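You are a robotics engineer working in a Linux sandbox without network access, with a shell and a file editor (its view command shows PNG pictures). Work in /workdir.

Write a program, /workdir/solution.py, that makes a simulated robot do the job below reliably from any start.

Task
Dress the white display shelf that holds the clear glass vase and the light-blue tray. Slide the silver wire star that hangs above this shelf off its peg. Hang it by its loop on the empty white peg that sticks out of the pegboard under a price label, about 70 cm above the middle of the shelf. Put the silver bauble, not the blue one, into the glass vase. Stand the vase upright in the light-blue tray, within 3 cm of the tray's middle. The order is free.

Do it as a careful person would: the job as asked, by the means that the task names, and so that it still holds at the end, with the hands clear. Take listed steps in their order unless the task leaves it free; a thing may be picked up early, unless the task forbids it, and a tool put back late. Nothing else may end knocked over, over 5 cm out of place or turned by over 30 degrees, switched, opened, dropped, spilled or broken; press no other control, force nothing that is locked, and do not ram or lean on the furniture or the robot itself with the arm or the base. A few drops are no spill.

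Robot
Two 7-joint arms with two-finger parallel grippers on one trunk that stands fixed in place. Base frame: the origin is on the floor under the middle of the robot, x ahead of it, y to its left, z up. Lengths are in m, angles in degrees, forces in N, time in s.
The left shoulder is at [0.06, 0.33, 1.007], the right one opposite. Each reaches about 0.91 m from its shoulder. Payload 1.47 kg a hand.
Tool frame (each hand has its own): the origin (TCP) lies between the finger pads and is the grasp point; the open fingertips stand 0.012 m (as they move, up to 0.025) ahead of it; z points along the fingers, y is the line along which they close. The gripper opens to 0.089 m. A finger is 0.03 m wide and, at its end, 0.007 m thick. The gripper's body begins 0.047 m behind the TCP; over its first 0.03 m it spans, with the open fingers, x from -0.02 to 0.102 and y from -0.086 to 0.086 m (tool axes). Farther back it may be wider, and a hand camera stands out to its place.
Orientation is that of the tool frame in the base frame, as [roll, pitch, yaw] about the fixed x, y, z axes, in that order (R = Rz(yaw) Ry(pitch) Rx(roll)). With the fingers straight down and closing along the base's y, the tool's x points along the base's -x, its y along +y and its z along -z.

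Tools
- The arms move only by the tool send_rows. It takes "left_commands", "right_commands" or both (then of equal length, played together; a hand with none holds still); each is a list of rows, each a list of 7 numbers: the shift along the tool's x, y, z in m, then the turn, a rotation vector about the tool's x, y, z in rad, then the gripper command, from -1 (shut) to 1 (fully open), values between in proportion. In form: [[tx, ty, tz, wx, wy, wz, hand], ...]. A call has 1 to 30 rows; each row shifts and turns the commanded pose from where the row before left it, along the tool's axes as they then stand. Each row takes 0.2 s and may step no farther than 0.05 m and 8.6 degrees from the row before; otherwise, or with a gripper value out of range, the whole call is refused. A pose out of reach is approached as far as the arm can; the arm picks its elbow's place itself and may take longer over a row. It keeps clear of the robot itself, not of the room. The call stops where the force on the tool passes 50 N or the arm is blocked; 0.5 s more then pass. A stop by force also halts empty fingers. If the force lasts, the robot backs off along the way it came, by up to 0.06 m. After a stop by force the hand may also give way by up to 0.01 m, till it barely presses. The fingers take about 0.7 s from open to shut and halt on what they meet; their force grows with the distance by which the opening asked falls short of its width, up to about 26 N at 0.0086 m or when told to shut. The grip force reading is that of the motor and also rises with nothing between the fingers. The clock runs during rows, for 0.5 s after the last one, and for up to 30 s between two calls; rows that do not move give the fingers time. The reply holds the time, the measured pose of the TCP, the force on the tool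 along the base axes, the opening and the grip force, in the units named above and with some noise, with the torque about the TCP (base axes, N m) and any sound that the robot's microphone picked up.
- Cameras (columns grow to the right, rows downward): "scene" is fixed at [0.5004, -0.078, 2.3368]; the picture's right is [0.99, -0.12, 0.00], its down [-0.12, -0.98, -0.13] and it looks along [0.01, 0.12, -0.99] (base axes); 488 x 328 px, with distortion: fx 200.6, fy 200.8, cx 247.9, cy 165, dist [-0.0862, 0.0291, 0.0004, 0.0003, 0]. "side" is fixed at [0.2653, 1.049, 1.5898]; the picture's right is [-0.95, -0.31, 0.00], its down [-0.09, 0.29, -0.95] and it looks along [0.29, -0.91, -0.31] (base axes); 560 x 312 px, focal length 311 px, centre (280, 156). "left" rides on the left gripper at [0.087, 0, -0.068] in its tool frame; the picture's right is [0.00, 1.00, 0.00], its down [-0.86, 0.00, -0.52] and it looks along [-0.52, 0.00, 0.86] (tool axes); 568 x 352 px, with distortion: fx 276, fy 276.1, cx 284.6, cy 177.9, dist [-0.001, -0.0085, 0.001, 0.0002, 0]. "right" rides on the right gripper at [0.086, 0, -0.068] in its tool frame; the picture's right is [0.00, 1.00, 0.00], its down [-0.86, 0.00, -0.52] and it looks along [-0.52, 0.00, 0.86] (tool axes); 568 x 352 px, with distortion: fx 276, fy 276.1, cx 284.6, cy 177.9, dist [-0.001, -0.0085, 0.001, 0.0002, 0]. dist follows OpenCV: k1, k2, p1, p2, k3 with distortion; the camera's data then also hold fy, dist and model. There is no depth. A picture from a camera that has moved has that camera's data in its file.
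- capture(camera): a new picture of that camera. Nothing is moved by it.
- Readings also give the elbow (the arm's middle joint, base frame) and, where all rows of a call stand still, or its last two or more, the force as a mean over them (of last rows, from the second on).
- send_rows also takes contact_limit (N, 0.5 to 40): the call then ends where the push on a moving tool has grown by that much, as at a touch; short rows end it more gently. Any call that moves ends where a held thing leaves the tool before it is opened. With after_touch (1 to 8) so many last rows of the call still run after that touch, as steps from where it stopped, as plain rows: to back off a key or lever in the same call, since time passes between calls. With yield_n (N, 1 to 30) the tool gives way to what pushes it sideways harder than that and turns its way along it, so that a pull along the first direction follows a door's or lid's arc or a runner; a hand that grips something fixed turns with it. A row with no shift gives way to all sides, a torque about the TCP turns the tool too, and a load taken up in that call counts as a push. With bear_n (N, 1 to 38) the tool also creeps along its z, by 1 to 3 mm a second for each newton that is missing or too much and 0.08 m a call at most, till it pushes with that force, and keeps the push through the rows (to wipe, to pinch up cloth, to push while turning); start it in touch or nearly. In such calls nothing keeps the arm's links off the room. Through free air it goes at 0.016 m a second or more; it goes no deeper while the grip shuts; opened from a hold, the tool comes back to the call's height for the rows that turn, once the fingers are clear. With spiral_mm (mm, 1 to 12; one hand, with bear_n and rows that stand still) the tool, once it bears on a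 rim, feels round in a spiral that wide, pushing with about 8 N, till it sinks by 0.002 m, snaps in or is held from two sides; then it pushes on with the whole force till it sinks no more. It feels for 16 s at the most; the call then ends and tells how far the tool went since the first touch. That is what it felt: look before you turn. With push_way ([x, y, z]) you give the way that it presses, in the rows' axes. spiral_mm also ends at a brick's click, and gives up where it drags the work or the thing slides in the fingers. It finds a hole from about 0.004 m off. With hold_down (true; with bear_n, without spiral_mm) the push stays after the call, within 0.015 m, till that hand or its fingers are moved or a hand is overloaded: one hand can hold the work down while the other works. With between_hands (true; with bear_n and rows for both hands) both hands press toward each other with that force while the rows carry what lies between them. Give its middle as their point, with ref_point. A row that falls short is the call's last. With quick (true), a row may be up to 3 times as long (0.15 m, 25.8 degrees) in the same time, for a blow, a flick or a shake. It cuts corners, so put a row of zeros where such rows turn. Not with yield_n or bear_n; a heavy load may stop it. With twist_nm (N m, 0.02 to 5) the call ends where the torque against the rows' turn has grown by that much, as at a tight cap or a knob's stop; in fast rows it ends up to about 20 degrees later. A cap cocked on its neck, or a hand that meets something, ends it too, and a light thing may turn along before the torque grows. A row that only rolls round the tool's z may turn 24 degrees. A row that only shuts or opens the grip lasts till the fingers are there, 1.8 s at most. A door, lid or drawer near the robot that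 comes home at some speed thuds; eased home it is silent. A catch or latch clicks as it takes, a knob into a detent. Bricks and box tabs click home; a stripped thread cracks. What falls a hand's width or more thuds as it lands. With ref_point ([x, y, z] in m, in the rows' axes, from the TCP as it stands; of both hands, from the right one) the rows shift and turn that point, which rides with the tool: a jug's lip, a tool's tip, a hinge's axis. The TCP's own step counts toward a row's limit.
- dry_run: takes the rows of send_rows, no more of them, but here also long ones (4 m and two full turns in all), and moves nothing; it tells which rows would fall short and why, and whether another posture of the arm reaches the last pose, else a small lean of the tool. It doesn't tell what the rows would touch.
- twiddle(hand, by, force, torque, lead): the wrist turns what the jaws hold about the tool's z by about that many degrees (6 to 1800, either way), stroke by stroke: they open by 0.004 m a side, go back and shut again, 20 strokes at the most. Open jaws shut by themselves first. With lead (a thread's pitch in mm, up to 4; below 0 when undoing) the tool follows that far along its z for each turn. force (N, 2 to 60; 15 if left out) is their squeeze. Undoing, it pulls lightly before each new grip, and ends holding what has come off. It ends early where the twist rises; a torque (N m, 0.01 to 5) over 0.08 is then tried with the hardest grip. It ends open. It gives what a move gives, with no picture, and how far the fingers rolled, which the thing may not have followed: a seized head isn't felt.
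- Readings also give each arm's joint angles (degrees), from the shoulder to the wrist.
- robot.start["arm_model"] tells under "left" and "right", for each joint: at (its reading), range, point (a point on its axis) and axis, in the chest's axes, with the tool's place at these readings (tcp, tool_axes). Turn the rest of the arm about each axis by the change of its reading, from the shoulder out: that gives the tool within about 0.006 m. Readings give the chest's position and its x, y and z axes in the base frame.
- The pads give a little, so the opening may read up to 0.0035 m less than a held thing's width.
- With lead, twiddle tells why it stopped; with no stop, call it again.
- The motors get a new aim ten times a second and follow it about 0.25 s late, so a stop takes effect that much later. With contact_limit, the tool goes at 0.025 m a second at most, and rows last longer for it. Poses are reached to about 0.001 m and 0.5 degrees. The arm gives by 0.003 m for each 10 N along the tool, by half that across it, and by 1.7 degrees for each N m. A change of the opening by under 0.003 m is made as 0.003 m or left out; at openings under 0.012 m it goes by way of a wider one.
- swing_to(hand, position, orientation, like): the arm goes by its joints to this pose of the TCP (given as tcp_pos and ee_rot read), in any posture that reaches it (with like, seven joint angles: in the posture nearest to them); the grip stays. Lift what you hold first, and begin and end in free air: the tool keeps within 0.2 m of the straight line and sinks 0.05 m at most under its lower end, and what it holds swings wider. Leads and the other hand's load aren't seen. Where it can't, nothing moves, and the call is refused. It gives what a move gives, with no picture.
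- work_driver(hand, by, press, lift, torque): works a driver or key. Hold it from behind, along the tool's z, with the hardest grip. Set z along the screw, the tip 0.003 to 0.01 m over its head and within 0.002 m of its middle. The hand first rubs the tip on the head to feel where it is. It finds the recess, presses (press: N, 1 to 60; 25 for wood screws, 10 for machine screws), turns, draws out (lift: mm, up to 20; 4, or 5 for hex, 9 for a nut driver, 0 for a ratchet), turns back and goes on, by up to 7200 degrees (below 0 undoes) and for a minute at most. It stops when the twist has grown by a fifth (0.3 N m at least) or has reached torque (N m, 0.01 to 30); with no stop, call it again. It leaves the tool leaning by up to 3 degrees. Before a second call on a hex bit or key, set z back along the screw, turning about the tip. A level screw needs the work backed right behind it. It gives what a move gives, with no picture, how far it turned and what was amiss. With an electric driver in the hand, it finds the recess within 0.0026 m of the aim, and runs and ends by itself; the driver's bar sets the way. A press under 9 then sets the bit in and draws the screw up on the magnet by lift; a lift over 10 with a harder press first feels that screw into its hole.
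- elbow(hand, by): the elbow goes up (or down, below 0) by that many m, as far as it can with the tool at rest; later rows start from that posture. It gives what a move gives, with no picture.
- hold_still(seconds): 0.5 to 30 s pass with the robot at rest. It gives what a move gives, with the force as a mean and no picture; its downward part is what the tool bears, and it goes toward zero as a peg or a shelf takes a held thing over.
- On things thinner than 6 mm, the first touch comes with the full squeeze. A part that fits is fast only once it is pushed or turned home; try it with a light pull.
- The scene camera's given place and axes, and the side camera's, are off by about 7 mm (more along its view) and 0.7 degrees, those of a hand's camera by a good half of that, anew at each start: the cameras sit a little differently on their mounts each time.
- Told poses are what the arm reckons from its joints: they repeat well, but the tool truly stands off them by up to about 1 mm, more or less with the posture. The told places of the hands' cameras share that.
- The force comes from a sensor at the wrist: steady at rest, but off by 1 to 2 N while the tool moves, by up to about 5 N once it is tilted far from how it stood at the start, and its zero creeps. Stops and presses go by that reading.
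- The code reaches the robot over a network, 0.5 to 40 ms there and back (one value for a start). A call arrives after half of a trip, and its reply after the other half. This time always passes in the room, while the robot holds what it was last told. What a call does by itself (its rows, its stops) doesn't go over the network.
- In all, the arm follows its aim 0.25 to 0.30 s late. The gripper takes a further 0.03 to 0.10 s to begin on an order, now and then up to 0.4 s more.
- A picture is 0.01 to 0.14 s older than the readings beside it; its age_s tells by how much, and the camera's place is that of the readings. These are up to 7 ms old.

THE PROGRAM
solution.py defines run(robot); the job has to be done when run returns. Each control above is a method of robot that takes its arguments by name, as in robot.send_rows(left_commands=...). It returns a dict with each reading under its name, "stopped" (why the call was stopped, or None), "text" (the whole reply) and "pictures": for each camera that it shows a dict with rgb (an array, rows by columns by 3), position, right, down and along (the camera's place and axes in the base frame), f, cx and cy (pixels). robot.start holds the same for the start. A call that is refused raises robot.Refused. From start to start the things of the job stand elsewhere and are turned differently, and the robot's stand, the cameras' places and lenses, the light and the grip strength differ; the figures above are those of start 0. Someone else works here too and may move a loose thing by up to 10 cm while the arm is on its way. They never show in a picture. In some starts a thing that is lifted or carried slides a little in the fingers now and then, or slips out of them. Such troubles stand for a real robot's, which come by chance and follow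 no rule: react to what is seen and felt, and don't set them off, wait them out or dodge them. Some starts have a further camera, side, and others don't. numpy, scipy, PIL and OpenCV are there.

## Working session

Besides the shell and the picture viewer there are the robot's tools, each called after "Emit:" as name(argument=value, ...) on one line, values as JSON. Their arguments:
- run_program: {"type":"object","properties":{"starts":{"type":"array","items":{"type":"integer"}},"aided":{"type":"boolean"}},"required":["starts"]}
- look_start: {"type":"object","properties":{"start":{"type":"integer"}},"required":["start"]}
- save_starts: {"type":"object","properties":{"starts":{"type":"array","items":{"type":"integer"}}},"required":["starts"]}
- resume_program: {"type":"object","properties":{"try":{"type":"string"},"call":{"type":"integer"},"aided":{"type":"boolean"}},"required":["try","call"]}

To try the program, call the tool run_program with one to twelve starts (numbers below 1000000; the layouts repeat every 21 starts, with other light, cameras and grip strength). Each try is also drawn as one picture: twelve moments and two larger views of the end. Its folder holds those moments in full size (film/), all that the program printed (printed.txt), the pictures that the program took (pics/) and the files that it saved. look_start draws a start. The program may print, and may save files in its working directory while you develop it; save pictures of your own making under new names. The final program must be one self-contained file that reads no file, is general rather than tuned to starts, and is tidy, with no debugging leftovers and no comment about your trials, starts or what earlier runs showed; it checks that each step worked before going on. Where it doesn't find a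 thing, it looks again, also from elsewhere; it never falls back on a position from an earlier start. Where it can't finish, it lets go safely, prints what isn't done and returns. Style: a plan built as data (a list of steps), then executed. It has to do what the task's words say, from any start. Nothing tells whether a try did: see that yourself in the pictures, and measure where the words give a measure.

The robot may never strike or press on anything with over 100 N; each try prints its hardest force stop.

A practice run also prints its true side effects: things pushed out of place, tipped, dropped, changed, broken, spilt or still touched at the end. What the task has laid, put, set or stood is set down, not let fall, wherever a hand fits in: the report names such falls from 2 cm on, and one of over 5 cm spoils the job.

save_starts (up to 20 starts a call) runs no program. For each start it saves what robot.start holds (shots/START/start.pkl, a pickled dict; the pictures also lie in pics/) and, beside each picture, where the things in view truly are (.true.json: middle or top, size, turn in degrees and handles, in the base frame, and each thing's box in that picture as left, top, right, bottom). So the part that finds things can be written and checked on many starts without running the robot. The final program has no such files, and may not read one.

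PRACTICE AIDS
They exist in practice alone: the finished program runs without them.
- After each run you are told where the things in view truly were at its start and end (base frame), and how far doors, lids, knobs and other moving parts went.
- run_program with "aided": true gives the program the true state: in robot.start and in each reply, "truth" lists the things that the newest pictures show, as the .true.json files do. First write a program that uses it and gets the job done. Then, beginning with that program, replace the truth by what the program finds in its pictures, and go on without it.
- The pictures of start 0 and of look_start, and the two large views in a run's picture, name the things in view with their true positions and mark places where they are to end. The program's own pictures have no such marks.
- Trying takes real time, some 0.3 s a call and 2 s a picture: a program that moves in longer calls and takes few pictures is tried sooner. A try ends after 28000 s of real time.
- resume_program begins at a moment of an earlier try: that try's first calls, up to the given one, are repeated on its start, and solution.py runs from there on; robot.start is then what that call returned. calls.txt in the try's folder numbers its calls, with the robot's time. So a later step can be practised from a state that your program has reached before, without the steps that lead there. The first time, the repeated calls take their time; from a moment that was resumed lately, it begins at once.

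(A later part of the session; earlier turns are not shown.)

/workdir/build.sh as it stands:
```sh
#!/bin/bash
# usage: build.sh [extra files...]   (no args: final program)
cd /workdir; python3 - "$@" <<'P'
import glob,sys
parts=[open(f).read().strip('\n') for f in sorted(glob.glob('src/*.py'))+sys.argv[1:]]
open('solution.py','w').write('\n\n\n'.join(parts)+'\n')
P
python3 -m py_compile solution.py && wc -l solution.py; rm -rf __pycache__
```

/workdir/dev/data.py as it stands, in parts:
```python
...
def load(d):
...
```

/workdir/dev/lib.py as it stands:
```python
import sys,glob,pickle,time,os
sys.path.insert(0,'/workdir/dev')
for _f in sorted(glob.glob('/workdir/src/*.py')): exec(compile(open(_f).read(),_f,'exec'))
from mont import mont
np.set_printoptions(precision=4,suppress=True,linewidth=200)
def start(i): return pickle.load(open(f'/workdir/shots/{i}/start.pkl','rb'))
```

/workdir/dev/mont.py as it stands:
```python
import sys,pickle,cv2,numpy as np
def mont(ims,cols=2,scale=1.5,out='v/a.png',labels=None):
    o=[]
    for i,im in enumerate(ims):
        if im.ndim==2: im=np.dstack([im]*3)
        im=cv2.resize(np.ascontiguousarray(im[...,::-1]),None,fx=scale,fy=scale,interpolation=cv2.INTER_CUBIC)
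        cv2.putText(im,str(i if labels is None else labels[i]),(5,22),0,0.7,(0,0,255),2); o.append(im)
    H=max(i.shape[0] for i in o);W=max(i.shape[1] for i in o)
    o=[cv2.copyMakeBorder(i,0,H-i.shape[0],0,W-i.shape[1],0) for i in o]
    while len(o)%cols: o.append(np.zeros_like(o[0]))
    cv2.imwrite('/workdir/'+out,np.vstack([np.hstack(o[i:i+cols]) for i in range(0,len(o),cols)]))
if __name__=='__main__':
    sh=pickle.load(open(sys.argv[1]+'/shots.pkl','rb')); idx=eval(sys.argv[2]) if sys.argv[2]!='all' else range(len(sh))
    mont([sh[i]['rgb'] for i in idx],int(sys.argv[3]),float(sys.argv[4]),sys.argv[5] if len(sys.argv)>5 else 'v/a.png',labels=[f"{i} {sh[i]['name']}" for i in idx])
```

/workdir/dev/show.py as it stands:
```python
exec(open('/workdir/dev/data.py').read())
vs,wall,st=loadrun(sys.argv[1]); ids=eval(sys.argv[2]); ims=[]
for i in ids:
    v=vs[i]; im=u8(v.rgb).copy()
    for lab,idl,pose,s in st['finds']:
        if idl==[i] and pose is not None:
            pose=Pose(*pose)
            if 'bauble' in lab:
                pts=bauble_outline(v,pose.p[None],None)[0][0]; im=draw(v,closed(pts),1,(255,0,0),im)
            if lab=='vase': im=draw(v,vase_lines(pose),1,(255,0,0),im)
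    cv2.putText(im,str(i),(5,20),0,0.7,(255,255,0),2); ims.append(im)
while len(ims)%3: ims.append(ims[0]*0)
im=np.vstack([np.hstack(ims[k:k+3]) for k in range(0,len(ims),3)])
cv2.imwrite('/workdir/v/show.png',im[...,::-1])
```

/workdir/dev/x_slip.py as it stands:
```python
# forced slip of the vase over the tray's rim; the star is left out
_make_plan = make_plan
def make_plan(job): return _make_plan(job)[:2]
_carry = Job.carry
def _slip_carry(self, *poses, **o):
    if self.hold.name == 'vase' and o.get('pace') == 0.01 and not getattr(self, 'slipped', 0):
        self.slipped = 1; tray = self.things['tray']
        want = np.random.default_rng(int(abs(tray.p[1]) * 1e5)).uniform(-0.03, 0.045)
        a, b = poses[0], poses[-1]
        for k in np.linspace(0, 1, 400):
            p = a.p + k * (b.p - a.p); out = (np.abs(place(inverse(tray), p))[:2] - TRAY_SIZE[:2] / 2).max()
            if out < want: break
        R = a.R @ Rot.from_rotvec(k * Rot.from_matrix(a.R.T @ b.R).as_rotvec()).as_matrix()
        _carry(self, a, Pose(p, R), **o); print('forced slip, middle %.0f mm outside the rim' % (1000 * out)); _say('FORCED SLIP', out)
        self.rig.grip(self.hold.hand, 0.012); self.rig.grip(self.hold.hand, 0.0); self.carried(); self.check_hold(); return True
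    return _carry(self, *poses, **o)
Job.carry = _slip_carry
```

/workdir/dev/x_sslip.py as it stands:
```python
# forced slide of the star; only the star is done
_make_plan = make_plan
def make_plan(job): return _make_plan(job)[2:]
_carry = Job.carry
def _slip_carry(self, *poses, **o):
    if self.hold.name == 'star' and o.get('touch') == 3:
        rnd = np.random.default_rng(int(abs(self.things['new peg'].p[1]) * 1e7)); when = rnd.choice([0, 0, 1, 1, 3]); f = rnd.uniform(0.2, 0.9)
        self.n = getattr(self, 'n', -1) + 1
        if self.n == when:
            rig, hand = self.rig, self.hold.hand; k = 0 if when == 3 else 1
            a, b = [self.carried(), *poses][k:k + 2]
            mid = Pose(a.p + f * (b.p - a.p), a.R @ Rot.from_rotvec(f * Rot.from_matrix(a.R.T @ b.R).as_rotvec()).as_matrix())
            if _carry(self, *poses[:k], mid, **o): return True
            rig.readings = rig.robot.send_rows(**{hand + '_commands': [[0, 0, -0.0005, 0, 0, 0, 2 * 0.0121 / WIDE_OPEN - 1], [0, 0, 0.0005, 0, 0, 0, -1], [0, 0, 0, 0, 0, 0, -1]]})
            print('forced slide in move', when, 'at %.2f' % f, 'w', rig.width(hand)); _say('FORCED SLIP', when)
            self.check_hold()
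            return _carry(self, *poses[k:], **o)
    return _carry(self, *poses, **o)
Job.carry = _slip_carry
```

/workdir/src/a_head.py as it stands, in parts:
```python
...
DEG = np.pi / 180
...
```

```bash
cd /workdir; (sed -n '4,$p' dev/x_slip.py; sed -n '4,$p' dev/x_sslip.py | sed 's/_carry\b/_carry2/g') > dev/x_both.py; grep -n "carry" dev/x_both.py | cut -c1-120; ./build.sh dev/x_both.py dev/wrap.py
```

```text
1:_carry = Job.carry
2:def _slip_carry(self, *poses, **o):
11:        _carry(self, a, Pose(p, R), **o); print('forced slip, middle %.0f mm outside the rim' % (1000 * out)); _say('
13:    return _carry(self, *poses, **o)
14:Job.carry = _slip_carry
15:_carry2 = Job.carry
16:def _slip_carry2(self, *poses, **o):
24:            if _carry2(self, *poses[:k], mid, **o): return True
28:            return _carry2(self, *poses[k:], **o)
29:    return _carry2(self, *poses, **o)
30:Job.carry = _slip_carry2
2034 solution.py
```

Emit:
run_program(starts=[107,95,96,97,98,99,100,101,103,104])

```text
start 107: the program ran to its end; ended at 673 s after 225 calls; force stops 0; side effects: none; picture: runs/032_start107/film.png
truly, at the start (base frame, m): wire star middle [0.596, 0.484, 1.275], turned -90.0 degrees; picture peg top [0.69, 0.089, 1.458], turned -90.0 degrees; round bauble middle [0.751, 0.205, 0.797], turned -16.0 degrees; vase top [0.705, -0.325, 0.772], turned 46.0 degrees; faceted glass vase middle [0.705, -0.325, 0.904], turned 46.0 degrees; weighing tray floor top [0.654, -0.109, 0.762], turned 92.0 degrees; small glitter penguin middle [0.624, -0.563, 1.138], turned -60.0 degrees
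truly, at the end (base frame, m): wire star middle [0.676, 0.088, 1.245], turned -91.0 degrees; picture peg top [0.69, 0.089, 1.458], turned -90.0 degrees; round bauble middle [0.654, -0.097, 0.799], turned 171.0 degrees; vase top [0.657, -0.112, 0.774], turned 48.0 degrees; faceted glass vase middle [0.657, -0.112, 0.906], turned 48.0 degrees; weighing tray floor top [0.654, -0.109, 0.762], turned 91.0 degrees; small glitter penguin middle [0.624, -0.563, 1.138], turned -60.0 degrees; small glitter penguin middle [0.691, -0.714, 1.138], turned -80.0 degrees
forced slip, middle -21 mm outside the rim
forced slide in move 1 at 0.62 w 0.0032
Trouble: there is no free way for the star.
Trouble: there is no free way for the star.
Trouble: there is no free way for the star.
calls 225 shots 62 clock 673.3 real 1085 cpu 218

start 95: the program ran to its end; ended at 357 s after 133 calls; force stops 0; side effects: none; picture: runs/032_start95/film.png
truly, at the start (base frame, m): wire star middle [0.546, 0.384, 1.275], turned -90.0 degrees; picture peg top [0.64, -0.011, 1.458], turned -90.0 degrees; round bauble middle [0.558, 0.118, 0.797], turned 50.0 degrees; vase top [0.583, -0.378, 0.772], turned 87.0 degrees; faceted glass vase middle [0.583, -0.378, 0.904], turned 87.0 degrees; weighing tray floor top [0.568, -0.051, 0.762], turned 178.0 degrees; small glitter penguin middle [0.574, -0.663, 1.138], turned -60.0 degrees
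truly, at the end (base frame, m): wire star middle [0.572, -0.014, 1.245], turned -102.0 degrees; picture peg top [0.64, -0.011, 1.458], turned -90.0 degrees; round bauble middle [0.551, -0.043, 0.81], turned 3.0 degrees; vase top [0.571, -0.05, 0.774], turned 94.0 degrees; faceted glass vase middle [0.571, -0.05, 0.906], turned 94.0 degrees; weighing tray floor top [0.568, -0.051, 0.762], turned 178.0 degrees; small glitter penguin middle [0.574, -0.663, 1.138], turned -60.0 degrees; small glitter penguin middle [0.641, -0.814, 1.138], turned -80.0 degrees
forced slip, middle 39 mm outside the rim
forced slide in move 1 at 0.67 w 0.0031
calls 133 shots 34 clock 356.6 real 583 cpu 86

start 96: the program ran to its end; ended at 940 s after 312 calls; force stops 0; side effects: none; picture: runs/032_start96/film.png
truly, at the start (base frame, m): wire star middle [0.696, 0.434, 1.275], turned -90.0 degrees; picture peg top [0.79, 0.039, 1.458], turned -90.0 degrees; round bauble middle [0.752, 0.138, 0.797], turned -128.0 degrees; vase top [0.766, -0.384, 0.772], turned -26.0 degrees; faceted glass vase middle [0.766, -0.384, 0.904], turned -26.0 degrees; weighing tray floor top [0.735, -0.178, 0.762], turned -156.0 degrees
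truly, at the end (base frame, m): wire star middle [0.719, 0.039, 1.245], turned -90.0 degrees; picture peg top [0.79, 0.039, 1.458], turned -90.0 degrees; round bauble middle [0.763, -0.369, 0.809], turned 173.0 degrees; vase top [0.761, -0.384, 0.772], turned -26.0 degrees; faceted glass vase middle [0.761, -0.384, 0.904], turned -26.0 degrees; weighing tray floor top [0.735, -0.178, 0.762], turned -156.0 degrees; small glitter penguin middle [0.724, -0.613, 1.138], turned -60.0 degrees
Trouble: the fingers met something on their way to the vase.
Trouble: the vase doesn't stand in the tray's middle.
Trouble: the fingers met something on their way to the vase.
Trouble: the vase doesn't stand in the tray's middle.
Trouble: the fingers met something on their way to the vase.
Trouble: the vase doesn't stand in the tray's middle.
Trouble: the fingers met something on their way to the vase.
Trouble: the vase doesn't stand in the tray's middle.
Trouble: the fingers met something on their way to the vase.
Trouble: the vase doesn't stand in the tray's middle.
Trouble: the fingers met something on their way to the vase.
Trouble: the vase doesn't stand in the tray's middle.
forced slide in move 0 at 0.66 w 0.0031
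Trouble: no hand can get at the vase.
Trouble: the vase doesn't stand in the tray's middle.
Trouble: no hand can get at the vase.
Trouble: the vase doesn't stand in the tray's middle.
Trouble: no hand can get at the vase.
Trouble: the vase doesn't stand in the tray's middle.
Not done: stand the vase in the middle of the tray.
calls 312 shots 94 clock 939.7 real 1287 cpu 323

start 97: the program ran to its end; ended at 349 s after 133 calls; force stops 0; side effects: none; picture: runs/032_start97/film.png
truly, at the start (base frame, m): wire star middle [0.596, 0.434, 1.275], turned -90.0 degrees; picture peg top [0.69, 0.039, 1.458], turned -90.0 degrees; round bauble middle [0.645, 0.263, 0.797], turned 40.0 degrees; vase top [0.61, -0.091, 0.772], turned -180.0 degrees; faceted glass vase middle [0.61, -0.091, 0.904], turned -180.0 degrees; weighing tray floor top [0.618, 0.111, 0.762], turned 7.0 degrees; small glitter penguin middle [0.624, -0.613, 1.138], turned -60.0 degrees
truly, at the end (base frame, m): wire star middle [0.699, 0.039, 1.245], turned -91.0 degrees; picture peg top [0.69, 0.039, 1.458], turned -90.0 degrees; round bauble middle [0.594, 0.105, 0.808], turned -50.0 degrees; vase top [0.618, 0.11, 0.774], turned -172.0 degrees; faceted glass vase middle [0.618, 0.11, 0.906], turned -172.0 degrees; weighing tray floor top [0.618, 0.111, 0.762], turned 7.0 degrees; small glitter penguin middle [0.624, -0.613, 1.138], turned -60.0 degrees; small glitter penguin middle [0.691, -0.764, 1.138], turned -80.0 degrees
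forced slip, middle -28 mm outside the rim
forced slide in move 1 at 0.33 w 0.0031
calls 133 shots 35 clock 349.1 real 583 cpu 93

start 98: the program ran to its end; ended at 407 s after 148 calls; force stops 0; side effects: none; picture: runs/032_start98/film.png
truly, at the start (base frame, m): wire star middle [0.546, 0.484, 1.275], turned -90.0 degrees; picture peg top [0.64, 0.089, 1.458], turned -90.0 degrees; round bauble middle [0.682, 0.043, 0.797], turned -91.0 degrees; vase top [0.608, -0.351, 0.772], turned 44.0 degrees; faceted glass vase middle [0.608, -0.351, 0.904], turned 44.0 degrees; weighing tray floor top [0.514, 0.177, 0.762], turned 180.0 degrees; small glitter penguin middle [0.574, -0.563, 1.138], turned -60.0 degrees
truly, at the end (base frame, m): wire star middle [0.61, 0.088, 1.245], turned -91.0 degrees; picture peg top [0.64, 0.089, 1.458], turned -90.0 degrees; round bauble middle [0.5, 0.179, 0.807], turned -48.0 degrees; vase top [0.517, 0.178, 0.774], turned 43.0 degrees; faceted glass vase middle [0.517, 0.178, 0.906], turned 43.0 degrees; weighing tray floor top [0.514, 0.177, 0.762], turned 180.0 degrees; small glitter penguin middle [0.574, -0.563, 1.138], turned -60.0 degrees; small glitter penguin middle [0.641, -0.714, 1.138], turned -80.0 degrees
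forced slip, middle -17 mm outside the rim
forced slide in move 0 at 0.24 w 0.0031
calls 148 shots 39 clock 406.9 real 690 cpu 96

start 99: the program ran to its end; ended at 389 s after 147 calls; force stops 0; side effects: none; picture: runs/032_start99/film.png
truly, at the start (base frame, m): wire star middle [0.546, 0.384, 1.275], turned -90.0 degrees; picture peg top [0.64, -0.011, 1.458], turned -90.0 degrees; round bauble middle [0.627, -0.069, 0.797], turned -54.0 degrees; vase top [0.581, -0.467, 0.772], turned 87.0 degrees; faceted glass vase middle [0.581, -0.467, 0.904], turned 87.0 degrees; weighing tray floor top [0.582, -0.267, 0.762], turned 155.0 degrees; small glitter penguin middle [0.574, -0.663, 1.138], turned -60.0 degrees
truly, at the end (base frame, m): wire star middle [0.57, -0.012, 1.245], turned -90.0 degrees; picture peg top [0.64, -0.011, 1.458], turned -90.0 degrees; round bauble middle [0.57, -0.282, 0.81], turned -159.0 degrees; faceted glass vase middle [0.583, -0.266, 0.906], turned 84.0 degrees; small glitter penguin middle [0.574, -0.663, 1.138], turned -60.0 degrees; small glitter penguin middle [0.641, -0.814, 1.138], turned -80.0 degrees
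forced slip, middle -22 mm outside the rim
forced slide in move 0 at 0.59 w 0.0033
calls 147 shots 38 clock 389.1 real 642 cpu 107

start 100: the program ran to its end; ended at 403 s after 150 calls; force stops 0; side effects: none; picture: runs/032_start100/film.png
truly, at the start (base frame, m): wire star middle [0.646, 0.434, 1.275], turned -90.0 degrees; picture peg top [0.74, 0.039, 1.458], turned -90.0 degrees; round bauble middle [0.72, 0.152, 0.797], turned -23.0 degrees; vase top [0.769, -0.248, 0.772], turned 99.0 degrees; faceted glass vase middle [0.769, -0.248, 0.904], turned 99.0 degrees; weighing tray floor top [0.738, -0.038, 0.762], turned -44.0 degrees
truly, at the end (base frame, m): wire star middle [0.67, 0.038, 1.245], turned -90.0 degrees; picture peg top [0.74, 0.039, 1.458], turned -90.0 degrees; round bauble middle [0.732, -0.024, 0.811], turned -1.0 degrees; vase top [0.741, -0.043, 0.774], turned 118.0 degrees; faceted glass vase middle [0.741, -0.042, 0.906], turned 118.0 degrees; weighing tray floor top [0.736, -0.036, 0.762], turned -45.0 degrees; small glitter penguin middle [0.674, -0.613, 1.138], turned -60.0 degrees
forced slip, middle 39 mm outside the rim
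forced slide in move 0 at 0.26 w 0.0044
calls 150 shots 40 clock 402.8 real 675 cpu 112

start 101: the program ran to its end; ended at 332 s after 118 calls; force stops 0; side effects: none; picture: runs/032_start101/film.png
truly, at the start (base frame, m): wire star middle [0.596, 0.434, 1.275], turned -90.0 degrees; picture peg top [0.69, 0.039, 1.458], turned -90.0 degrees; round bauble middle [0.637, 0.029, 0.797], turned 119.0 degrees; vase top [0.648, -0.402, 0.772], turned -17.0 degrees; faceted glass vase middle [0.648, -0.402, 0.904], turned -17.0 degrees; weighing tray floor top [0.633, -0.163, 0.762], turned -20.0 degrees; small glitter penguin middle [0.624, -0.613, 1.138], turned -60.0 degrees
truly, at the end (base frame, m): wire star middle [0.657, 0.039, 1.245], turned -90.0 degrees; picture peg top [0.69, 0.039, 1.458], turned -90.0 degrees; round bauble middle [0.629, -0.181, 0.81], turned 61.0 degrees; vase top [0.634, -0.161, 0.774], turned -20.0 degrees; faceted glass vase middle [0.634, -0.161, 0.906], turned -20.0 degrees; weighing tray floor top [0.633, -0.163, 0.762], turned -20.0 degrees; small glitter penguin middle [0.624, -0.613, 1.138], turned -60.0 degrees; small glitter penguin middle [0.691, -0.764, 1.138], turned -80.0 degrees
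forced slip, middle -13 mm outside the rim
forced slide in move 3 at 0.72 w 0.0043
calls 118 shots 34 clock 331.5 real 541 cpu 88

start 103: the program ran to its end; ended at 360 s after 146 calls; force stops 0; side effects: none; picture: runs/032_start103/film.png
truly, at the start (base frame, m): wire star middle [0.546, 0.384, 1.275], turned -90.0 degrees; picture peg top [0.64, -0.011, 1.458], turned -90.0 degrees; round bauble middle [0.625, 0.031, 0.797], turned 6.0 degrees; vase top [0.57, -0.448, 0.772], turned -162.0 degrees; faceted glass vase middle [0.57, -0.448, 0.904], turned -162.0 degrees; weighing tray floor top [0.577, -0.171, 0.762], turned -65.0 degrees; small glitter penguin middle [0.574, -0.663, 1.138], turned -60.0 degrees
truly, at the end (base frame, m): wire star middle [0.668, -0.011, 1.245], turned -90.0 degrees; picture peg top [0.64, -0.011, 1.458], turned -90.0 degrees; round bauble middle [0.564, -0.183, 0.811], turned -17.0 degrees; vase top [0.581, -0.174, 0.774], turned -162.0 degrees; faceted glass vase middle [0.581, -0.173, 0.906], turned -162.0 degrees; weighing tray floor top [0.577, -0.171, 0.762], turned -65.0 degrees; small glitter penguin middle [0.574, -0.663, 1.138], turned -60.0 degrees; small glitter penguin middle [0.641, -0.814, 1.138], turned -80.0 degrees
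forced slip, middle -3 mm outside the rim
forced slide in move 0 at 0.85 w 0.0035
calls 146 shots 36 clock 359.6 real 553 cpu 81

start 104: the program ran to its end; ended at 382 s after 136 calls; force stops 1, the hardest at 71 N; side effects: star is still touched; picture: runs/032_start104/film.png
truly, at the start (base frame, m): wire star middle [0.596, 0.484, 1.275], turned -90.0 degrees; picture peg top [0.69, 0.089, 1.458], turned -90.0 degrees; round bauble middle [0.755, 0.162, 0.797], turned -51.0 degrees; vase top [0.568, -0.269, 0.772], turned 145.0 degrees; faceted glass vase middle [0.568, -0.269, 0.904], turned 145.0 degrees; weighing tray floor top [0.575, -0.024, 0.762], turned 85.0 degrees; small glitter penguin middle [0.624, -0.563, 1.138], turned -60.0 degrees
truly, at the end (base frame, m): wire star middle [0.523, 0.097, 1.254], turned -98.0 degrees; picture peg top [0.69, 0.089, 1.458], turned -90.0 degrees; round bauble middle [0.584, -0.023, 0.817], turned -115.0 degrees; vase top [0.579, -0.023, 0.781], turned 149.0 degrees; faceted glass vase middle [0.569, -0.041, 0.911], turned 149.0 degrees; weighing tray floor top [0.575, -0.024, 0.762], turned 85.0 degrees
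forced slip, middle -13 mm outside the rim
forced slide in move 1 at 0.35 w 0.0063
Trouble: the left arm was stopped: stopped in row 5 (left hand): the force on the tool passed its limit at 71 N (the readings are from after the stop); the commanded pose is now the measured one.
calls 136 shots 36 clock 381.8 real 651 cpu 109
```

```bash
cd /workdir; grep -n "take_vase" runs/032_start96/log.txt | head -3; awk '/== check_bauble/{f=1} f{print; n++} n>75{exit}' runs/032_start96/log.txt | grep -v predicted | cut -c1-250; grep "find vase" runs/032_start96/log.txt | head -30
```

```text
131:== take_vase
146:   !! take_vase the fingers met something on their way to the vase
192:== take_vase
== check_bauble
== look_into_vase
   choose ('left', 'right') 200 ('right', np.float64(0.4)) 1.4s
53 t 160.0 right 6 rows lim None [0.7094, -0.3695, 1.1421] q [10, 18, -15, 75, -2, 64, 16] F [-0.5, 0.1, 0.2] w 0.0797 g 0.1 sv0.079 
54 shot 19 right look_into_vase
   choose ('left', 'right') 200 ('right', np.float64(0.4)) 5.7s
55 t 164.1 right 6 rows lim None [0.6478, -0.3917, 1.1164] q [6, -4, -13, 112, 12, 35, -23] F [-0.3, 0.5, 0.5] w 0.0797 g 0.1 sv0.096 
56 shot 20 right look_into_vase
== spot vase
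   find vase [19, 20] [0.7674, -0.3823, 0.76] [-0.0, -0.0, 33.8] s0.42 1.0s
   within [19, 20] False 0.77
== clear_hands
57 t 169.4 right 13 rows lim None [0.3368, -0.5581, 1.1888] q [-2, -30, -39, 106, 10, 92, -48] F [-0.3, 0.3, 0.2] w 0.0797 g 0.0 sv0.105 
58 t 170.3 right 1 rows lim None [0.337, -0.5579, 1.189] q [-2, -30, -39, 106, 10, 92, -48] F [-0.4, 0.3, 0.3] w 0.0887 g 0.1 sv0.105 
== take_vase
== seize vase
== reach vase
   choose ('left', 'right') 2700 ('right', np.float64(5.0)) 7.6s
59 t 175.3 right 1 rows lim None [0.337, -0.5579, 1.189] q [-2, -30, -39, 106, 10, 92, -48] F [-0.4, 0.4, 0.3] w 0.0304 g 0.2 sv0.105 
60 t 179.4 right 14 rows lim None [0.7597, -0.4125, 1.092] q [-1, 26, -8, 71, 5, 56, -46] F [-0.3, 0.5, 0.7] w 0.0304 g 0.0 sv0.076 
61 shot 21 right reach
== spot vase
   find vase [21] [0.7662, -0.384, 0.76] [-0.0, 0.0, 33.7] s0.55 1.4s
62 t 182.1 right 1 rows lim None [0.7584, -0.4164, 1.0913] q [-1, 26, -8, 72, 5, 55, -47] F [-0.5, 0.2, 0.4] w 0.0304 g 0.1 sv0.078 
63 t 183.2 hold_still [-0.26, -0.36, -0.08] [-0.55, 0.39, 0.34]
64 t 186.8 right 14 rows lim 4 [0.7889, -0.4199, 1.0356] q [-2, 33, -8, 70, 6, 50, -47] F [-0.1, 0.1, 0.5] w 0.0304 g 0.1 sv0.076 stopped in row 14 (right hand): the force on the tool changed by as much as was asked; the commanded pose now lies on th
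65 t 188.9 right 7 rows lim None [0.7579, -0.4152, 1.0915] q [-1, 26, -8, 73, 4, 55, -46] F [-0.6, 0.3, 0.4] w 0.0304 g 0.0 sv0.078 
   !! seize the fingers met something on their way to the vase
   !! take_vase the fingers met something on their way to the vase
== let_go_if_lost
== clear_hands
66 t 192.9 right 13 rows lim None [0.3083, -0.5555, 1.1894] q [-19, -42, -16, 121, -7, 79, -28] F [-0.2, 0.6, 0.0] w 0.0304 g 0.0 sv0.134 
67 t 194.2 right 1 rows lim None [0.3089, -0.5558, 1.1896] q [-19, -42, -16, 121, -7, 79, -28] F [-0.3, 0.2, 0.3] w 0.0887 g 0.1 sv0.133 
== scan_shelf
   choose ['left'] 200 ('left', np.float64(2.8)) 5.5s
68 t 200.2 left 13 rows lim None [0.5383, 0.357, 1.0576] q [-11, -23, 9, 139, -8, 30, 94] F [-0.2, -0.6, 0.3] w 0.0887 g 0.0 sv0.104 
69 shot 22 left scan_shelf
   choose ['right'] 200 ('right', np.float64(0.9)) 2.7s
70 t 206.8 right 19 rows lim None [0.6097, 0.069, 1.1728] q [24, 24, 27, 67, -40, 69, 54] F [-0.6, 0.2, 0.2] w 0.0887 g 0.0 sv0.069 
71 shot 23 right scan_shelf
   choose ['right'] 200 ('right', np.float64(0.3)) 1.0s
72 t 209.8 right 7 rows lim None [0.6107, -0.1621, 1.173] q [0, -6, 19, 104, -13, 48, 26] F [-0.4, 0.0, -0.4] w 0.0887 g 0.1 sv0.104 
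73 shot 24 right scan_shelf
   choose ['right'] 200 ('right', np.float64(0.3)) 2.7s
74 t 214.4 right 11 rows lim None [0.61, -0.3582, 1.1739] q [-4, -12, 0, 110, 3, 45, -5] F [-0.6, 0.3, 0.6] w 0.0887 g 0.0 sv0.118 
75 shot 25 right scan_shelf
   find vase [22, 23, 24, 25] [0.7682, -0.3811, 0.76] [-0.0, -0.0, 33.1] s0.30 3.0s
   find tray [22, 23, 24, 25] [0.7366, -0.1754, 0.76] [0.0, -0.0, 24.3] s0.88 6.0s
   find blue bauble [22, 23, 24, 25] [0.6789, 0.2835, 0.79] [0.0, 0.0, -0.0] s0.98 1.8s
== check_vase
== look_into_vase
   choose ('left', 'right') 200 ('right', np.float64(0.7)) 2.1s
76 t 225.8 right 5 rows lim None [0.7166, -0.3646, 1.138] q [-1, 20, 1, 71, -8, 67, 21] F [0.2, 0.3, -0.1] w 0.0887 g 0.0 sv0.075 
77 shot 26 right look_into_vase
   choose ('left', 'right') 200 ('right', np.float64(0.4)) 3.6s
78 t 229.6 right 5 rows lim None [0.651, -0.3695, 1.1125] q [-4, -4, 0, 114, -5, 32, 11] F [-0.5, 0.0, 0.3] w 0.0887 g 0.2 sv0.092 
79 shot 27 right look_into_vase
== spot vase
   find vase [26, 27] [0.7668, -0.3823, 0.76] [0.0, 0.0, 34.1] s0.45 1.1s
== spot tray
   find tray [26, 27] [0.7362, -0.1759, 0.76] [0.0, 0.0, 24.3] s0.93 0.9s
   !! check_vase the vase doesn't stand in the tray's middle
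== clear_hands
80 t 235.4 left 14 rows lim None [0.3168, 0.5455, 1.1692] q [9, -47, -34, 118, -15, 86, -23] F [0.0, -0.6, 0.1] w 0.0887 g 0.0 sv0.129 
   find vase [12, 13, 14, 15] [0.7697, -0.3812, 0.76] [-0.0, -0.0, 33.2] s0.35 3.1s
   find vase [17] [0.8229, -0.4797, 0.76] [0.0, 0.0, 59.2] s0.08 1.1s
   find vase [17, 18] [0.7667, -0.3853, 0.76] [-0.0, -0.0, 35.0] s0.17 2.8s
   find vase [19, 20] [0.7674, -0.3823, 0.76] [-0.0, -0.0, 33.8] s0.42 1.0s
   find vase [21] [0.7662, -0.384, 0.76] [-0.0, 0.0, 33.7] s0.55 1.4s
   find vase [22, 23, 24, 25] [0.7682, -0.3811, 0.76] [-0.0, -0.0, 33.1] s0.30 3.0s
   find vase [26, 27] [0.7668, -0.3823, 0.76] [0.0, 0.0, 34.1] s0.45 1.1s
   find vase [28] [0.7666, -0.3827, 0.76] [0.0, -0.0, 33.9] s0.57 2.0s
   find vase [29, 30, 31, 32] [0.7677, -0.3814, 0.76] [0.0, -0.0, 32.8] s0.28 4.6s
   find vase [33, 34] [0.7659, -0.3823, 0.76] [0.0, -0.0, 33.6] s0.46 1.0s
   find vase [35] [0.7665, -0.383, 0.76] [-0.0, 0.0, 33.4] s0.54 0.5s
   find vase [36, 37, 38, 39] [0.7664, -0.3802, 0.76] [-0.0, 0.0, 31.9] s0.27 2.6s
   find vase [36, 37, 38, 39, 40] [0.7664, -0.3802, 0.76] [-0.0, 0.0, 31.9] s0.27 5.7s
   find vase [40] [0.6396, 0.3413, 0.76] [0.0, 0.0, 28.8] s0.01 1.6s
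   find vase [36, 37, 38, 39, 40, 41] [0.7666, -0.3799, 0.76] [0.0, 0.0, 31.5] s0.29 8.5s
   find vase [42, 43] [0.7659, -0.3829, 0.76] [0.0, -0.0, 33.3] s0.41 2.5s
   find vase [44] [0.7653, -0.3834, 0.76] [-0.0, -0.0, 33.1] s0.57 0.5s
   find vase [45, 46, 47, 48] [0.7668, -0.3824, 0.76] [-0.0, -0.0, 32.0] s0.31 2.5s
   find vase [49, 50] [0.7645, -0.3833, 0.76] [0.0, 0.0, 32.7] s0.41 0.9s
   find vase [51] [0.7637, -0.3852, 0.76] [0.0, 0.0, 32.5] s0.57 0.5s
   find vase [52, 53, 54, 55] [0.7657, -0.3817, 0.76] [0.0, 0.0, 32.6] s0.28 2.7s
   find vase [56, 57] [0.7632, -0.3825, 0.76] [0.0, 0.0, 33.8] s0.40 0.9s
   find vase [58] [0.7622, -0.3844, 0.76] [-0.0, 0.0, 33.5] s0.54 0.5s
   find vase [59, 60, 61, 62] [0.7646, -0.381, 0.76] [0.0, 0.0, 33.2] s0.31 2.8s
   find vase [63, 64] [0.7619, -0.3825, 0.76] [0.0, -0.0, 34.4] s0.40 1.0s
   find vase [76, 77, 78, 79] [0.7646, -0.3811, 0.76] [0.0, 0.0, 33.4] s0.30 2.9s
   find vase [80, 81] [0.7622, -0.3822, 0.76] [0.0, 0.0, 34.5] s0.44 1.0s
   find vase [82, 83, 84, 85] [0.7639, -0.3808, 0.76] [-0.0, -0.0, 33.8] s0.35 2.8s
   find vase [86, 87] [0.7618, -0.3823, 0.76] [0.0, -0.0, 34.3] s0.36 1.0s
   find vase [88, 89, 90, 91] [0.7647, -0.3813, 0.76] [-0.0, 0.0, 33.1] s0.33 2.6s
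```

```bash
cd /workdir; grep "lim 4" runs/032_start96/log.txt | cut -c1-230 | head -12; echo; grep -h -A12 "== take_vase" runs/031_start*/log.txt runs/032_start*/log.txt | grep "lim 4" | cut -c1-200;  python3 dev/show.py 032_start96 "[21,28,35]"; sed -n 60,66p runs/032_start96/calls.txt; ls runs/032_start96/pics | head -100 | tail -70 | tr '\n' ' '; ls runs/032_start96/film
```

```text
42 t 125.9 right 21 rows lim 4 [0.7477, 0.1358, 0.7934] q [19, 70, 22, 64, -19, 0, -8] F [-0.3, 0.0, 0.5] w 0.08 g 0.1 sv0.074 
50 t 153.1 right 10 rows lim 4 [0.7617, -0.3861, 1.0782] q [11, 16, -18, 102, -19, 14, 28] F [-0.9, -0.1, 0.4] w 0.0595 g 27.6 sv0.060 
64 t 186.8 right 14 rows lim 4 [0.7889, -0.4199, 1.0356] q [-2, 33, -8, 70, 6, 50, -47] F [-0.1, 0.1, 0.5] w 0.0304 g 0.1 sv0.076 stopped in row 14 (right hand): the force on the tool changed by as much as was asked; the commanded
87 t 258.2 right 14 rows lim 4 [0.7845, -0.344, 1.0328] q [-1, 32, -3, 72, 12, 51, 20] F [0.4, 0.1, 0.5] w 0.0301 g 0.0 sv0.079 stopped in row 14 (right hand): the force on the tool changed by as much as was asked; the commanded p
110 t 331.3 right 14 rows lim 4 [0.784, -0.3457, 1.0331] q [1, 32, -6, 72, 14, 51, 20] F [0.3, 0.6, 0.8] w 0.0304 g 0.1 sv0.079 stopped in row 14 (right hand): the force on the tool changed by as much as was asked; the commanded p
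137 t 421.1 right 14 rows lim 4 [0.7826, -0.346, 1.0342] q [12, 33, -23, 72, 26, 53, 14] F [-0.5, 0.3, 0.6] w 0.0295 g 0.2 sv0.078 stopped in row 14 (right hand): the force on the tool changed by as much as was asked; the commande
160 t 486.9 right 14 rows lim 4 [0.7871, -0.4198, 1.0325] q [1, 33, -11, 71, 8, 50, -47] F [1.3, -0.1, 1.3] w 0.0295 g 0.0 sv0.077 stopped in row 14 (right hand): the force on the tool changed by as much as was asked; the commande
183 t 555.1 right 14 rows lim 4 [0.7855, -0.4196, 1.0334] q [2, 33, -14, 71, 10, 50, -49] F [-0.6, 0.4, -0.2] w 0.0304 g 0.1 sv0.077 stopped in row 14 (right hand): the force on the tool changed by as much as was asked; the comman
207 t 629.6 left 14 rows lim 4 [0.6829, 0.4342, 1.2705] q [83, -40, -78, 102, -144, 9, -75] F [-0.1, 0.1, 0.0] w 0.0177 g 0.0 sv0.075 

65 t 189.8 right 15 rows lim 4 [0.693, -0.2059, 1.0303] q [18, 25, -15, 78, 23, 68, -150] F [0.0, 0.2, 0.9] w 0.03 g 0.2 sv0.084 
60 t 157.9 right 14 rows lim 4 [0.5881, -0.4838, 1.0307] q [40, 3, -55, 110, -8, 52, -59] F [-0.4, 0.6, 0.6] w 0.0296 g 0.1 sv0.072 
58 t 157.3 right 15 rows lim 4 [0.6434, -0.4671, 1.0304] q [21, 13, -39, 99, 16, 54, 66] F [0.0, 0.4, 0.4] w 0.0296 g 0.0 sv0.091 
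64 t 180.9 right 14 rows lim 4 [0.5948, -0.3867, 1.0296] q [4, -2, -8, 114, -6, 50, -73] F [0.0, 0.4, 0.1] w 0.03 g 0.0 sv0.118 
63 t 176.2 right 15 rows lim 4 [0.5929, -0.3407, 1.03] q [46, -1, -43, 112, -14, 54, -47] F [-0.1, 0.1, -0.2] w 0.03 g 0.1 sv0.090 
64 t 185.6 right 15 rows lim 4 [0.6589, -0.2901, 1.0293] q [4, 14, -5, 93, 17, 62, 34] F [0.0, 0.1, 0.2] w 0.0304 g 0.0 sv0.102 
65 t 176.3 right 14 rows lim 4 [0.4976, -0.3184, 1.0294] q [43, -9, -47, 115, 12, 74, -10] F [-0.1, 0.0, 0.4] w 0.0297 g 0.0 sv0.088 
59 t 158.8 right 15 rows lim 4 [0.5812, -0.2583, 1.0286] q [21, -1, -18, 112, 15, 56, 38] F [-0.1, -0.5, 0.4] w 0.0295 g 0.1 sv0.114 
66 t 188.0 right 14 rows lim 4 [0.4848, -0.3448, 1.0308] q [11, -8, -21, 116, 16, 77, -17] F [0.4, -0.1, -0.5] w 0.03 g 0.0 sv0.120 
68 t 182.1 right 14 rows lim 4 [0.5907, -0.3962, 1.0294] q [-2, -2, -2, 114, -10, 51, -60] F [0.0, 0.1, 0.1] w 0.0296 g 0.1 sv0.121 
60 t 159.6 right 14 rows lim 4 [0.4966, -0.5274, 1.0311] q [-21, -13, -1, 126, -6, 50, 109] F [-0.5, 0.3, 0.1] w 0.0295 g 0.1 sv0.130 
61 t 170.6 right 14 rows lim 4 [0.7966, -0.2792, 1.0312] q [7, 34, -3, 69, -1, 50, 142] F [1.5, 0.1, 2.3] w 0.0296 g 0.1 sv0.074 
59 t 154.0 right 14 rows lim 4 [0.6771, -0.4334, 1.0303] q [29, 23, -42, 88, 5, 60, -54] F [0.5, 0.6, 0.6] w 0.0296 g 0.0 sv0.084 
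65 t 180.2 right 14 rows lim 4 [0.5827, -0.4887, 1.0305] q [6, 6, -18, 103, -16, 63, -23] F [-0.2, 0.2, 0.8] w 0.0297 g 0.0 sv0.109 
60 t 177.3 right 15 rows lim 4 [0.5924, -0.2351, 1.0293] q [23, 3, -19, 107, 18, 60, 32] F [-0.2, 0.1, -0.1] w 0.03 g 0.1 sv0.111 
73 t 219.0 right 15 rows lim 4 [0.7454, -0.3141, 1.0308] q [-26, 33, 37, 73, -18, 62, 84] F [-0.7, 0.3, -0.1] w 0.0296 g 0.1 sv0.074 
62 t 170.1 right 14 rows lim 4 [0.6078, -0.3418, 1.0316] q [21, 8, -30, 101, 23, 66, 16] F [0.6, 0.1, 0.2] w 0.0301 g 0.1 sv0.099 
64 t 186.8 right 14 rows lim 4 [0.7889, -0.4199, 1.0356] q [-2, 33, -8, 70, 6, 50, -47] F [-0.1, 0.1, 0.5] w 0.0304 g 0.1 sv0.076 stopped in row 14 (right hand): the force on the tool changed by as mu
87 t 258.2 right 14 rows lim 4 [0.7845, -0.344, 1.0328] q [-1, 32, -3, 72, 12, 51, 20] F [0.4, 0.1, 0.5] w 0.0301 g 0.0 sv0.079 stopped in row 14 (right hand): the force on the tool changed by as much
110 t 331.3 right 14 rows lim 4 [0.784, -0.3457, 1.0331] q [1, 32, -6, 72, 14, 51, 20] F [0.3, 0.6, 0.8] w 0.0304 g 0.1 sv0.079 stopped in row 14 (right hand): the force on the tool changed by as much
137 t 421.1 right 14 rows lim 4 [0.7826, -0.346, 1.0342] q [12, 33, -23, 72, 26, 53, 14] F [-0.5, 0.3, 0.6] w 0.0295 g 0.2 sv0.078 stopped in row 14 (right hand): the force on the tool changed by as m
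160 t 486.9 right 14 rows lim 4 [0.7871, -0.4198, 1.0325] q [1, 33, -11, 71, 8, 50, -47] F [1.3, -0.1, 1.3] w 0.0295 g 0.0 sv0.077 stopped in row 14 (right hand): the force on the tool changed by as m
183 t 555.1 right 14 rows lim 4 [0.7855, -0.4196, 1.0334] q [2, 33, -14, 71, 10, 50, -49] F [-0.6, 0.4, -0.2] w 0.0304 g 0.1 sv0.077 stopped in row 14 (right hand): the force on the tool changed by as
61 t 175.8 left 14 rows lim 4 [0.6116, -0.1339, 1.032] q [43, 37, -8, 62, 16, 63, 33] F [-0.1, -0.4, 0.3] w 0.0297 g 0.0 sv0.063 
65 t 174.8 right 14 rows lim 4 [0.6178, -0.3099, 1.0295] q [1, 5, -4, 106, 19, 57, 5] F [-0.3, 0.5, 0.1] w 0.0299 g 0.1 sv0.115 
62 t 167.4 right 14 rows lim 4 [0.6219, -0.4698, 1.0298] q [8, 7, -25, 105, 9, 51, -107] F [0.0, -0.3, 0.3] w 0.0297 g 0.1 sv0.103 
60 179.4 s send_rows
61 179.5 s capture
62 182.1 s send_rows
63 183.2 s hold_still
64 186.8 s send_rows
65 188.9 s send_rows
66 192.9 s send_rows
034_left.json 034_left.png 037_left.json 037_left.png 040_right.json 040_right.png 042_right.json 042_right.png 045_right.json 045_right.png 052_right.json 052_right.png 062_right.json 062_right.png 065_left.json 065_left.png 073_right.json 073_right.png 075_right.json 075_right.png 082_right.json 082_right.png 091_left.json 091_left.png 094_right.json 094_right.png 096_right.json 096_right.png 098_right.json 098_right.png 101_right.json 101_right.png 103_right.json 103_right.png 109_right.json 109_right.png 119_left.json 119_left.png 122_right.json 122_right.png 124_right.json 124_right.png 126_right.json 126_right.png 129_right.json 129_right.png 131_right.json 131_right.png 137_right.json 137_right.png 146_left.json 146_left.png 149_right.json 149_right.png 151_right.json 151_right.png 153_right.json 153_right.png 155_left.json 155_left.png 158_right.json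 158_right.png 160_right.json 160_right.png 162_right.json 162_right.png 168_right.json 168_right.png 177_left.json 177_left.png 00_0s.png
01_35s.png
02_90s.png
03_120s.png
04_150s.png
05_226s.png
06_282s.png
07_401s.png
08_497s.png
09_630s.png
10_884s.png
11_940s.png
```

View /workdir/v/show.png

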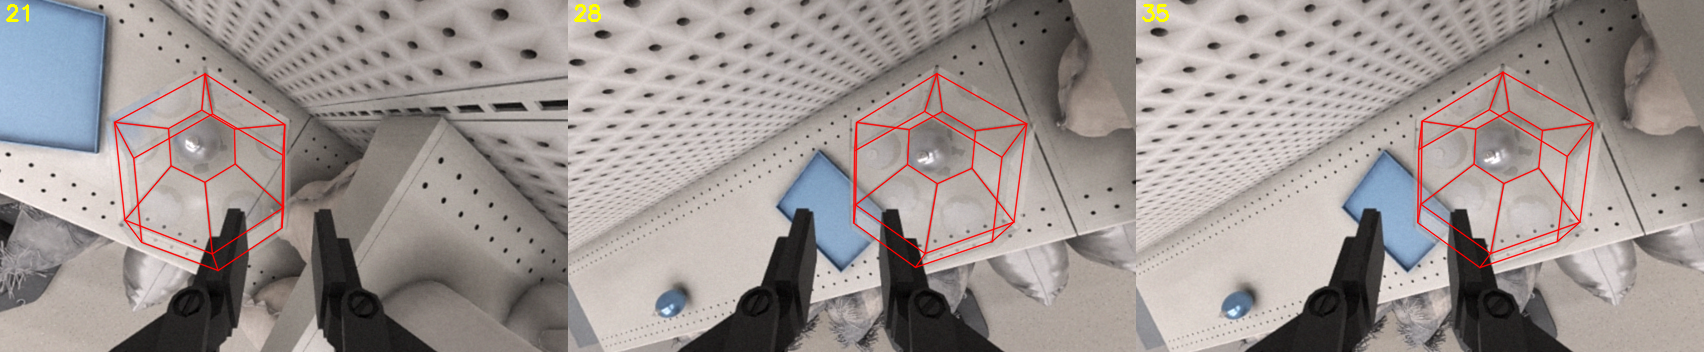

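```bash
cd /workdir; cat > dev/tilt.py <<'E'
exec(open('/workdir/dev/lib.py').read())
import re
for d in sorted(glob.glob('runs/0[23]*_start*')):
    if not os.path.exists(d+'/shots.pkl') or int(d[5:8])<24: continue
    L=open(d+'/log.txt').read().split('\n'); sh=None
    for i,l in enumerate(L):
        if l.startswith('== seize vase'):
            shot=None; vase=None
            for m in L[i:i+40]:
                s=re.match(r'\d+ shot (\d+) (\w+) reach',m)
                if s: shot=int(s[1]); h=s[2]
                if 'find vase' in m: vase=eval(re.findall(r'\[[^\]]*\]',m)[1])
                if 'lim 4' in m:
                    sh=sh or pickle.load(open(d+'/shots.pkl','rb')); R=Rot.from_euler('xyz',sh[shot]['state'][h+'_ee_rot'],degrees=True).as_matrix()
                    p=eval(re.findall(r'\[[^\]]*\]',m)[0]); F=re.findall(r'\[[^\]]*\]',m)[2]
                    tilt=np.degrees(np.arcsin(R[2,0]/np.cos(19*DEG)))
                    if abs(tilt)>4 or 'stopped' in m or np.linalg.norm(eval(F))>1.3: print(d[5:],h,'tilt %.0f'%tilt,p,F,'STOP' if 'stopped' in m else '')
                    else: print('.',end='')
                    break
E
python3 dev/tilt.py
```

```text
...024_start12 right tilt 20 [0.7862, -0.4152, 1.0431] [-0.1, 0.3, 0.6] 
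.......025_start12 right tilt 20 [0.788, -0.4207, 1.0341] [-0.5, 0.1, 2.9] 
025_start13 left tilt -10 [0.6068, -0.1319, 1.0288] [0.2, 0.1, 0.3] 
.025_start16 right tilt -20 [0.7955, -0.2807, 1.0329] [0.1, 0.3, 1.9] 
....028_start0 right tilt -20 [0.7457, -0.4688, 1.0302] [0.0, -0.3, 0.4] 
.028_start13 right tilt 10 [0.606, -0.0467, 1.0296] [0.3, 0.1, -0.1] 
028_start13 left tilt -10 [0.6066, -0.1334, 1.03] [0.0, -0.3, 0.0] 
028_start14 right tilt 10 [0.6191, -0.3079, 1.0279] [-0.5, -0.2, -0.1] 
.......029_start13 right tilt 10 [0.6073, -0.0455, 1.0315] [0.1, 0.1, 0.3] 
029_start13 left tilt -20 [0.6114, -0.1339, 1.0305] [0.4, -0.4, 0.1] 
029_start16 right tilt -20 [0.786, -0.2092, 1.0305] [-0.4, 0.2, 0.2] 
.......................032_start100 right tilt -20 [0.7966, -0.2792, 1.0312] [1.5, 0.1, 2.3] 
.....032_start96 right tilt 20 [0.7889, -0.4199, 1.0356] [-0.1, 0.1, 0.5] STOP
032_start96 right tilt 20 [0.7845, -0.344, 1.0328] [0.4, 0.1, 0.5] STOP
032_start96 right tilt 20 [0.784, -0.3457, 1.0331] [0.3, 0.6, 0.8] STOP
032_start96 right tilt 20 [0.7826, -0.346, 1.0342] [-0.5, 0.3, 0.6] STOP
032_start96 right tilt 20 [0.7871, -0.4198, 1.0325] [1.3, -0.1, 1.3] STOP
032_start96 right tilt 20 [0.7855, -0.4196, 1.0334] [-0.6, 0.4, -0.2] STOP
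032_start97 left tilt 10 [0.6116, -0.1339, 1.032] [-0.1, -0.4, 0.3] 
032_start98 right tilt 10 [0.6178, -0.3099, 1.0295] [-0.3, 0.5, 0.1] 
.
```

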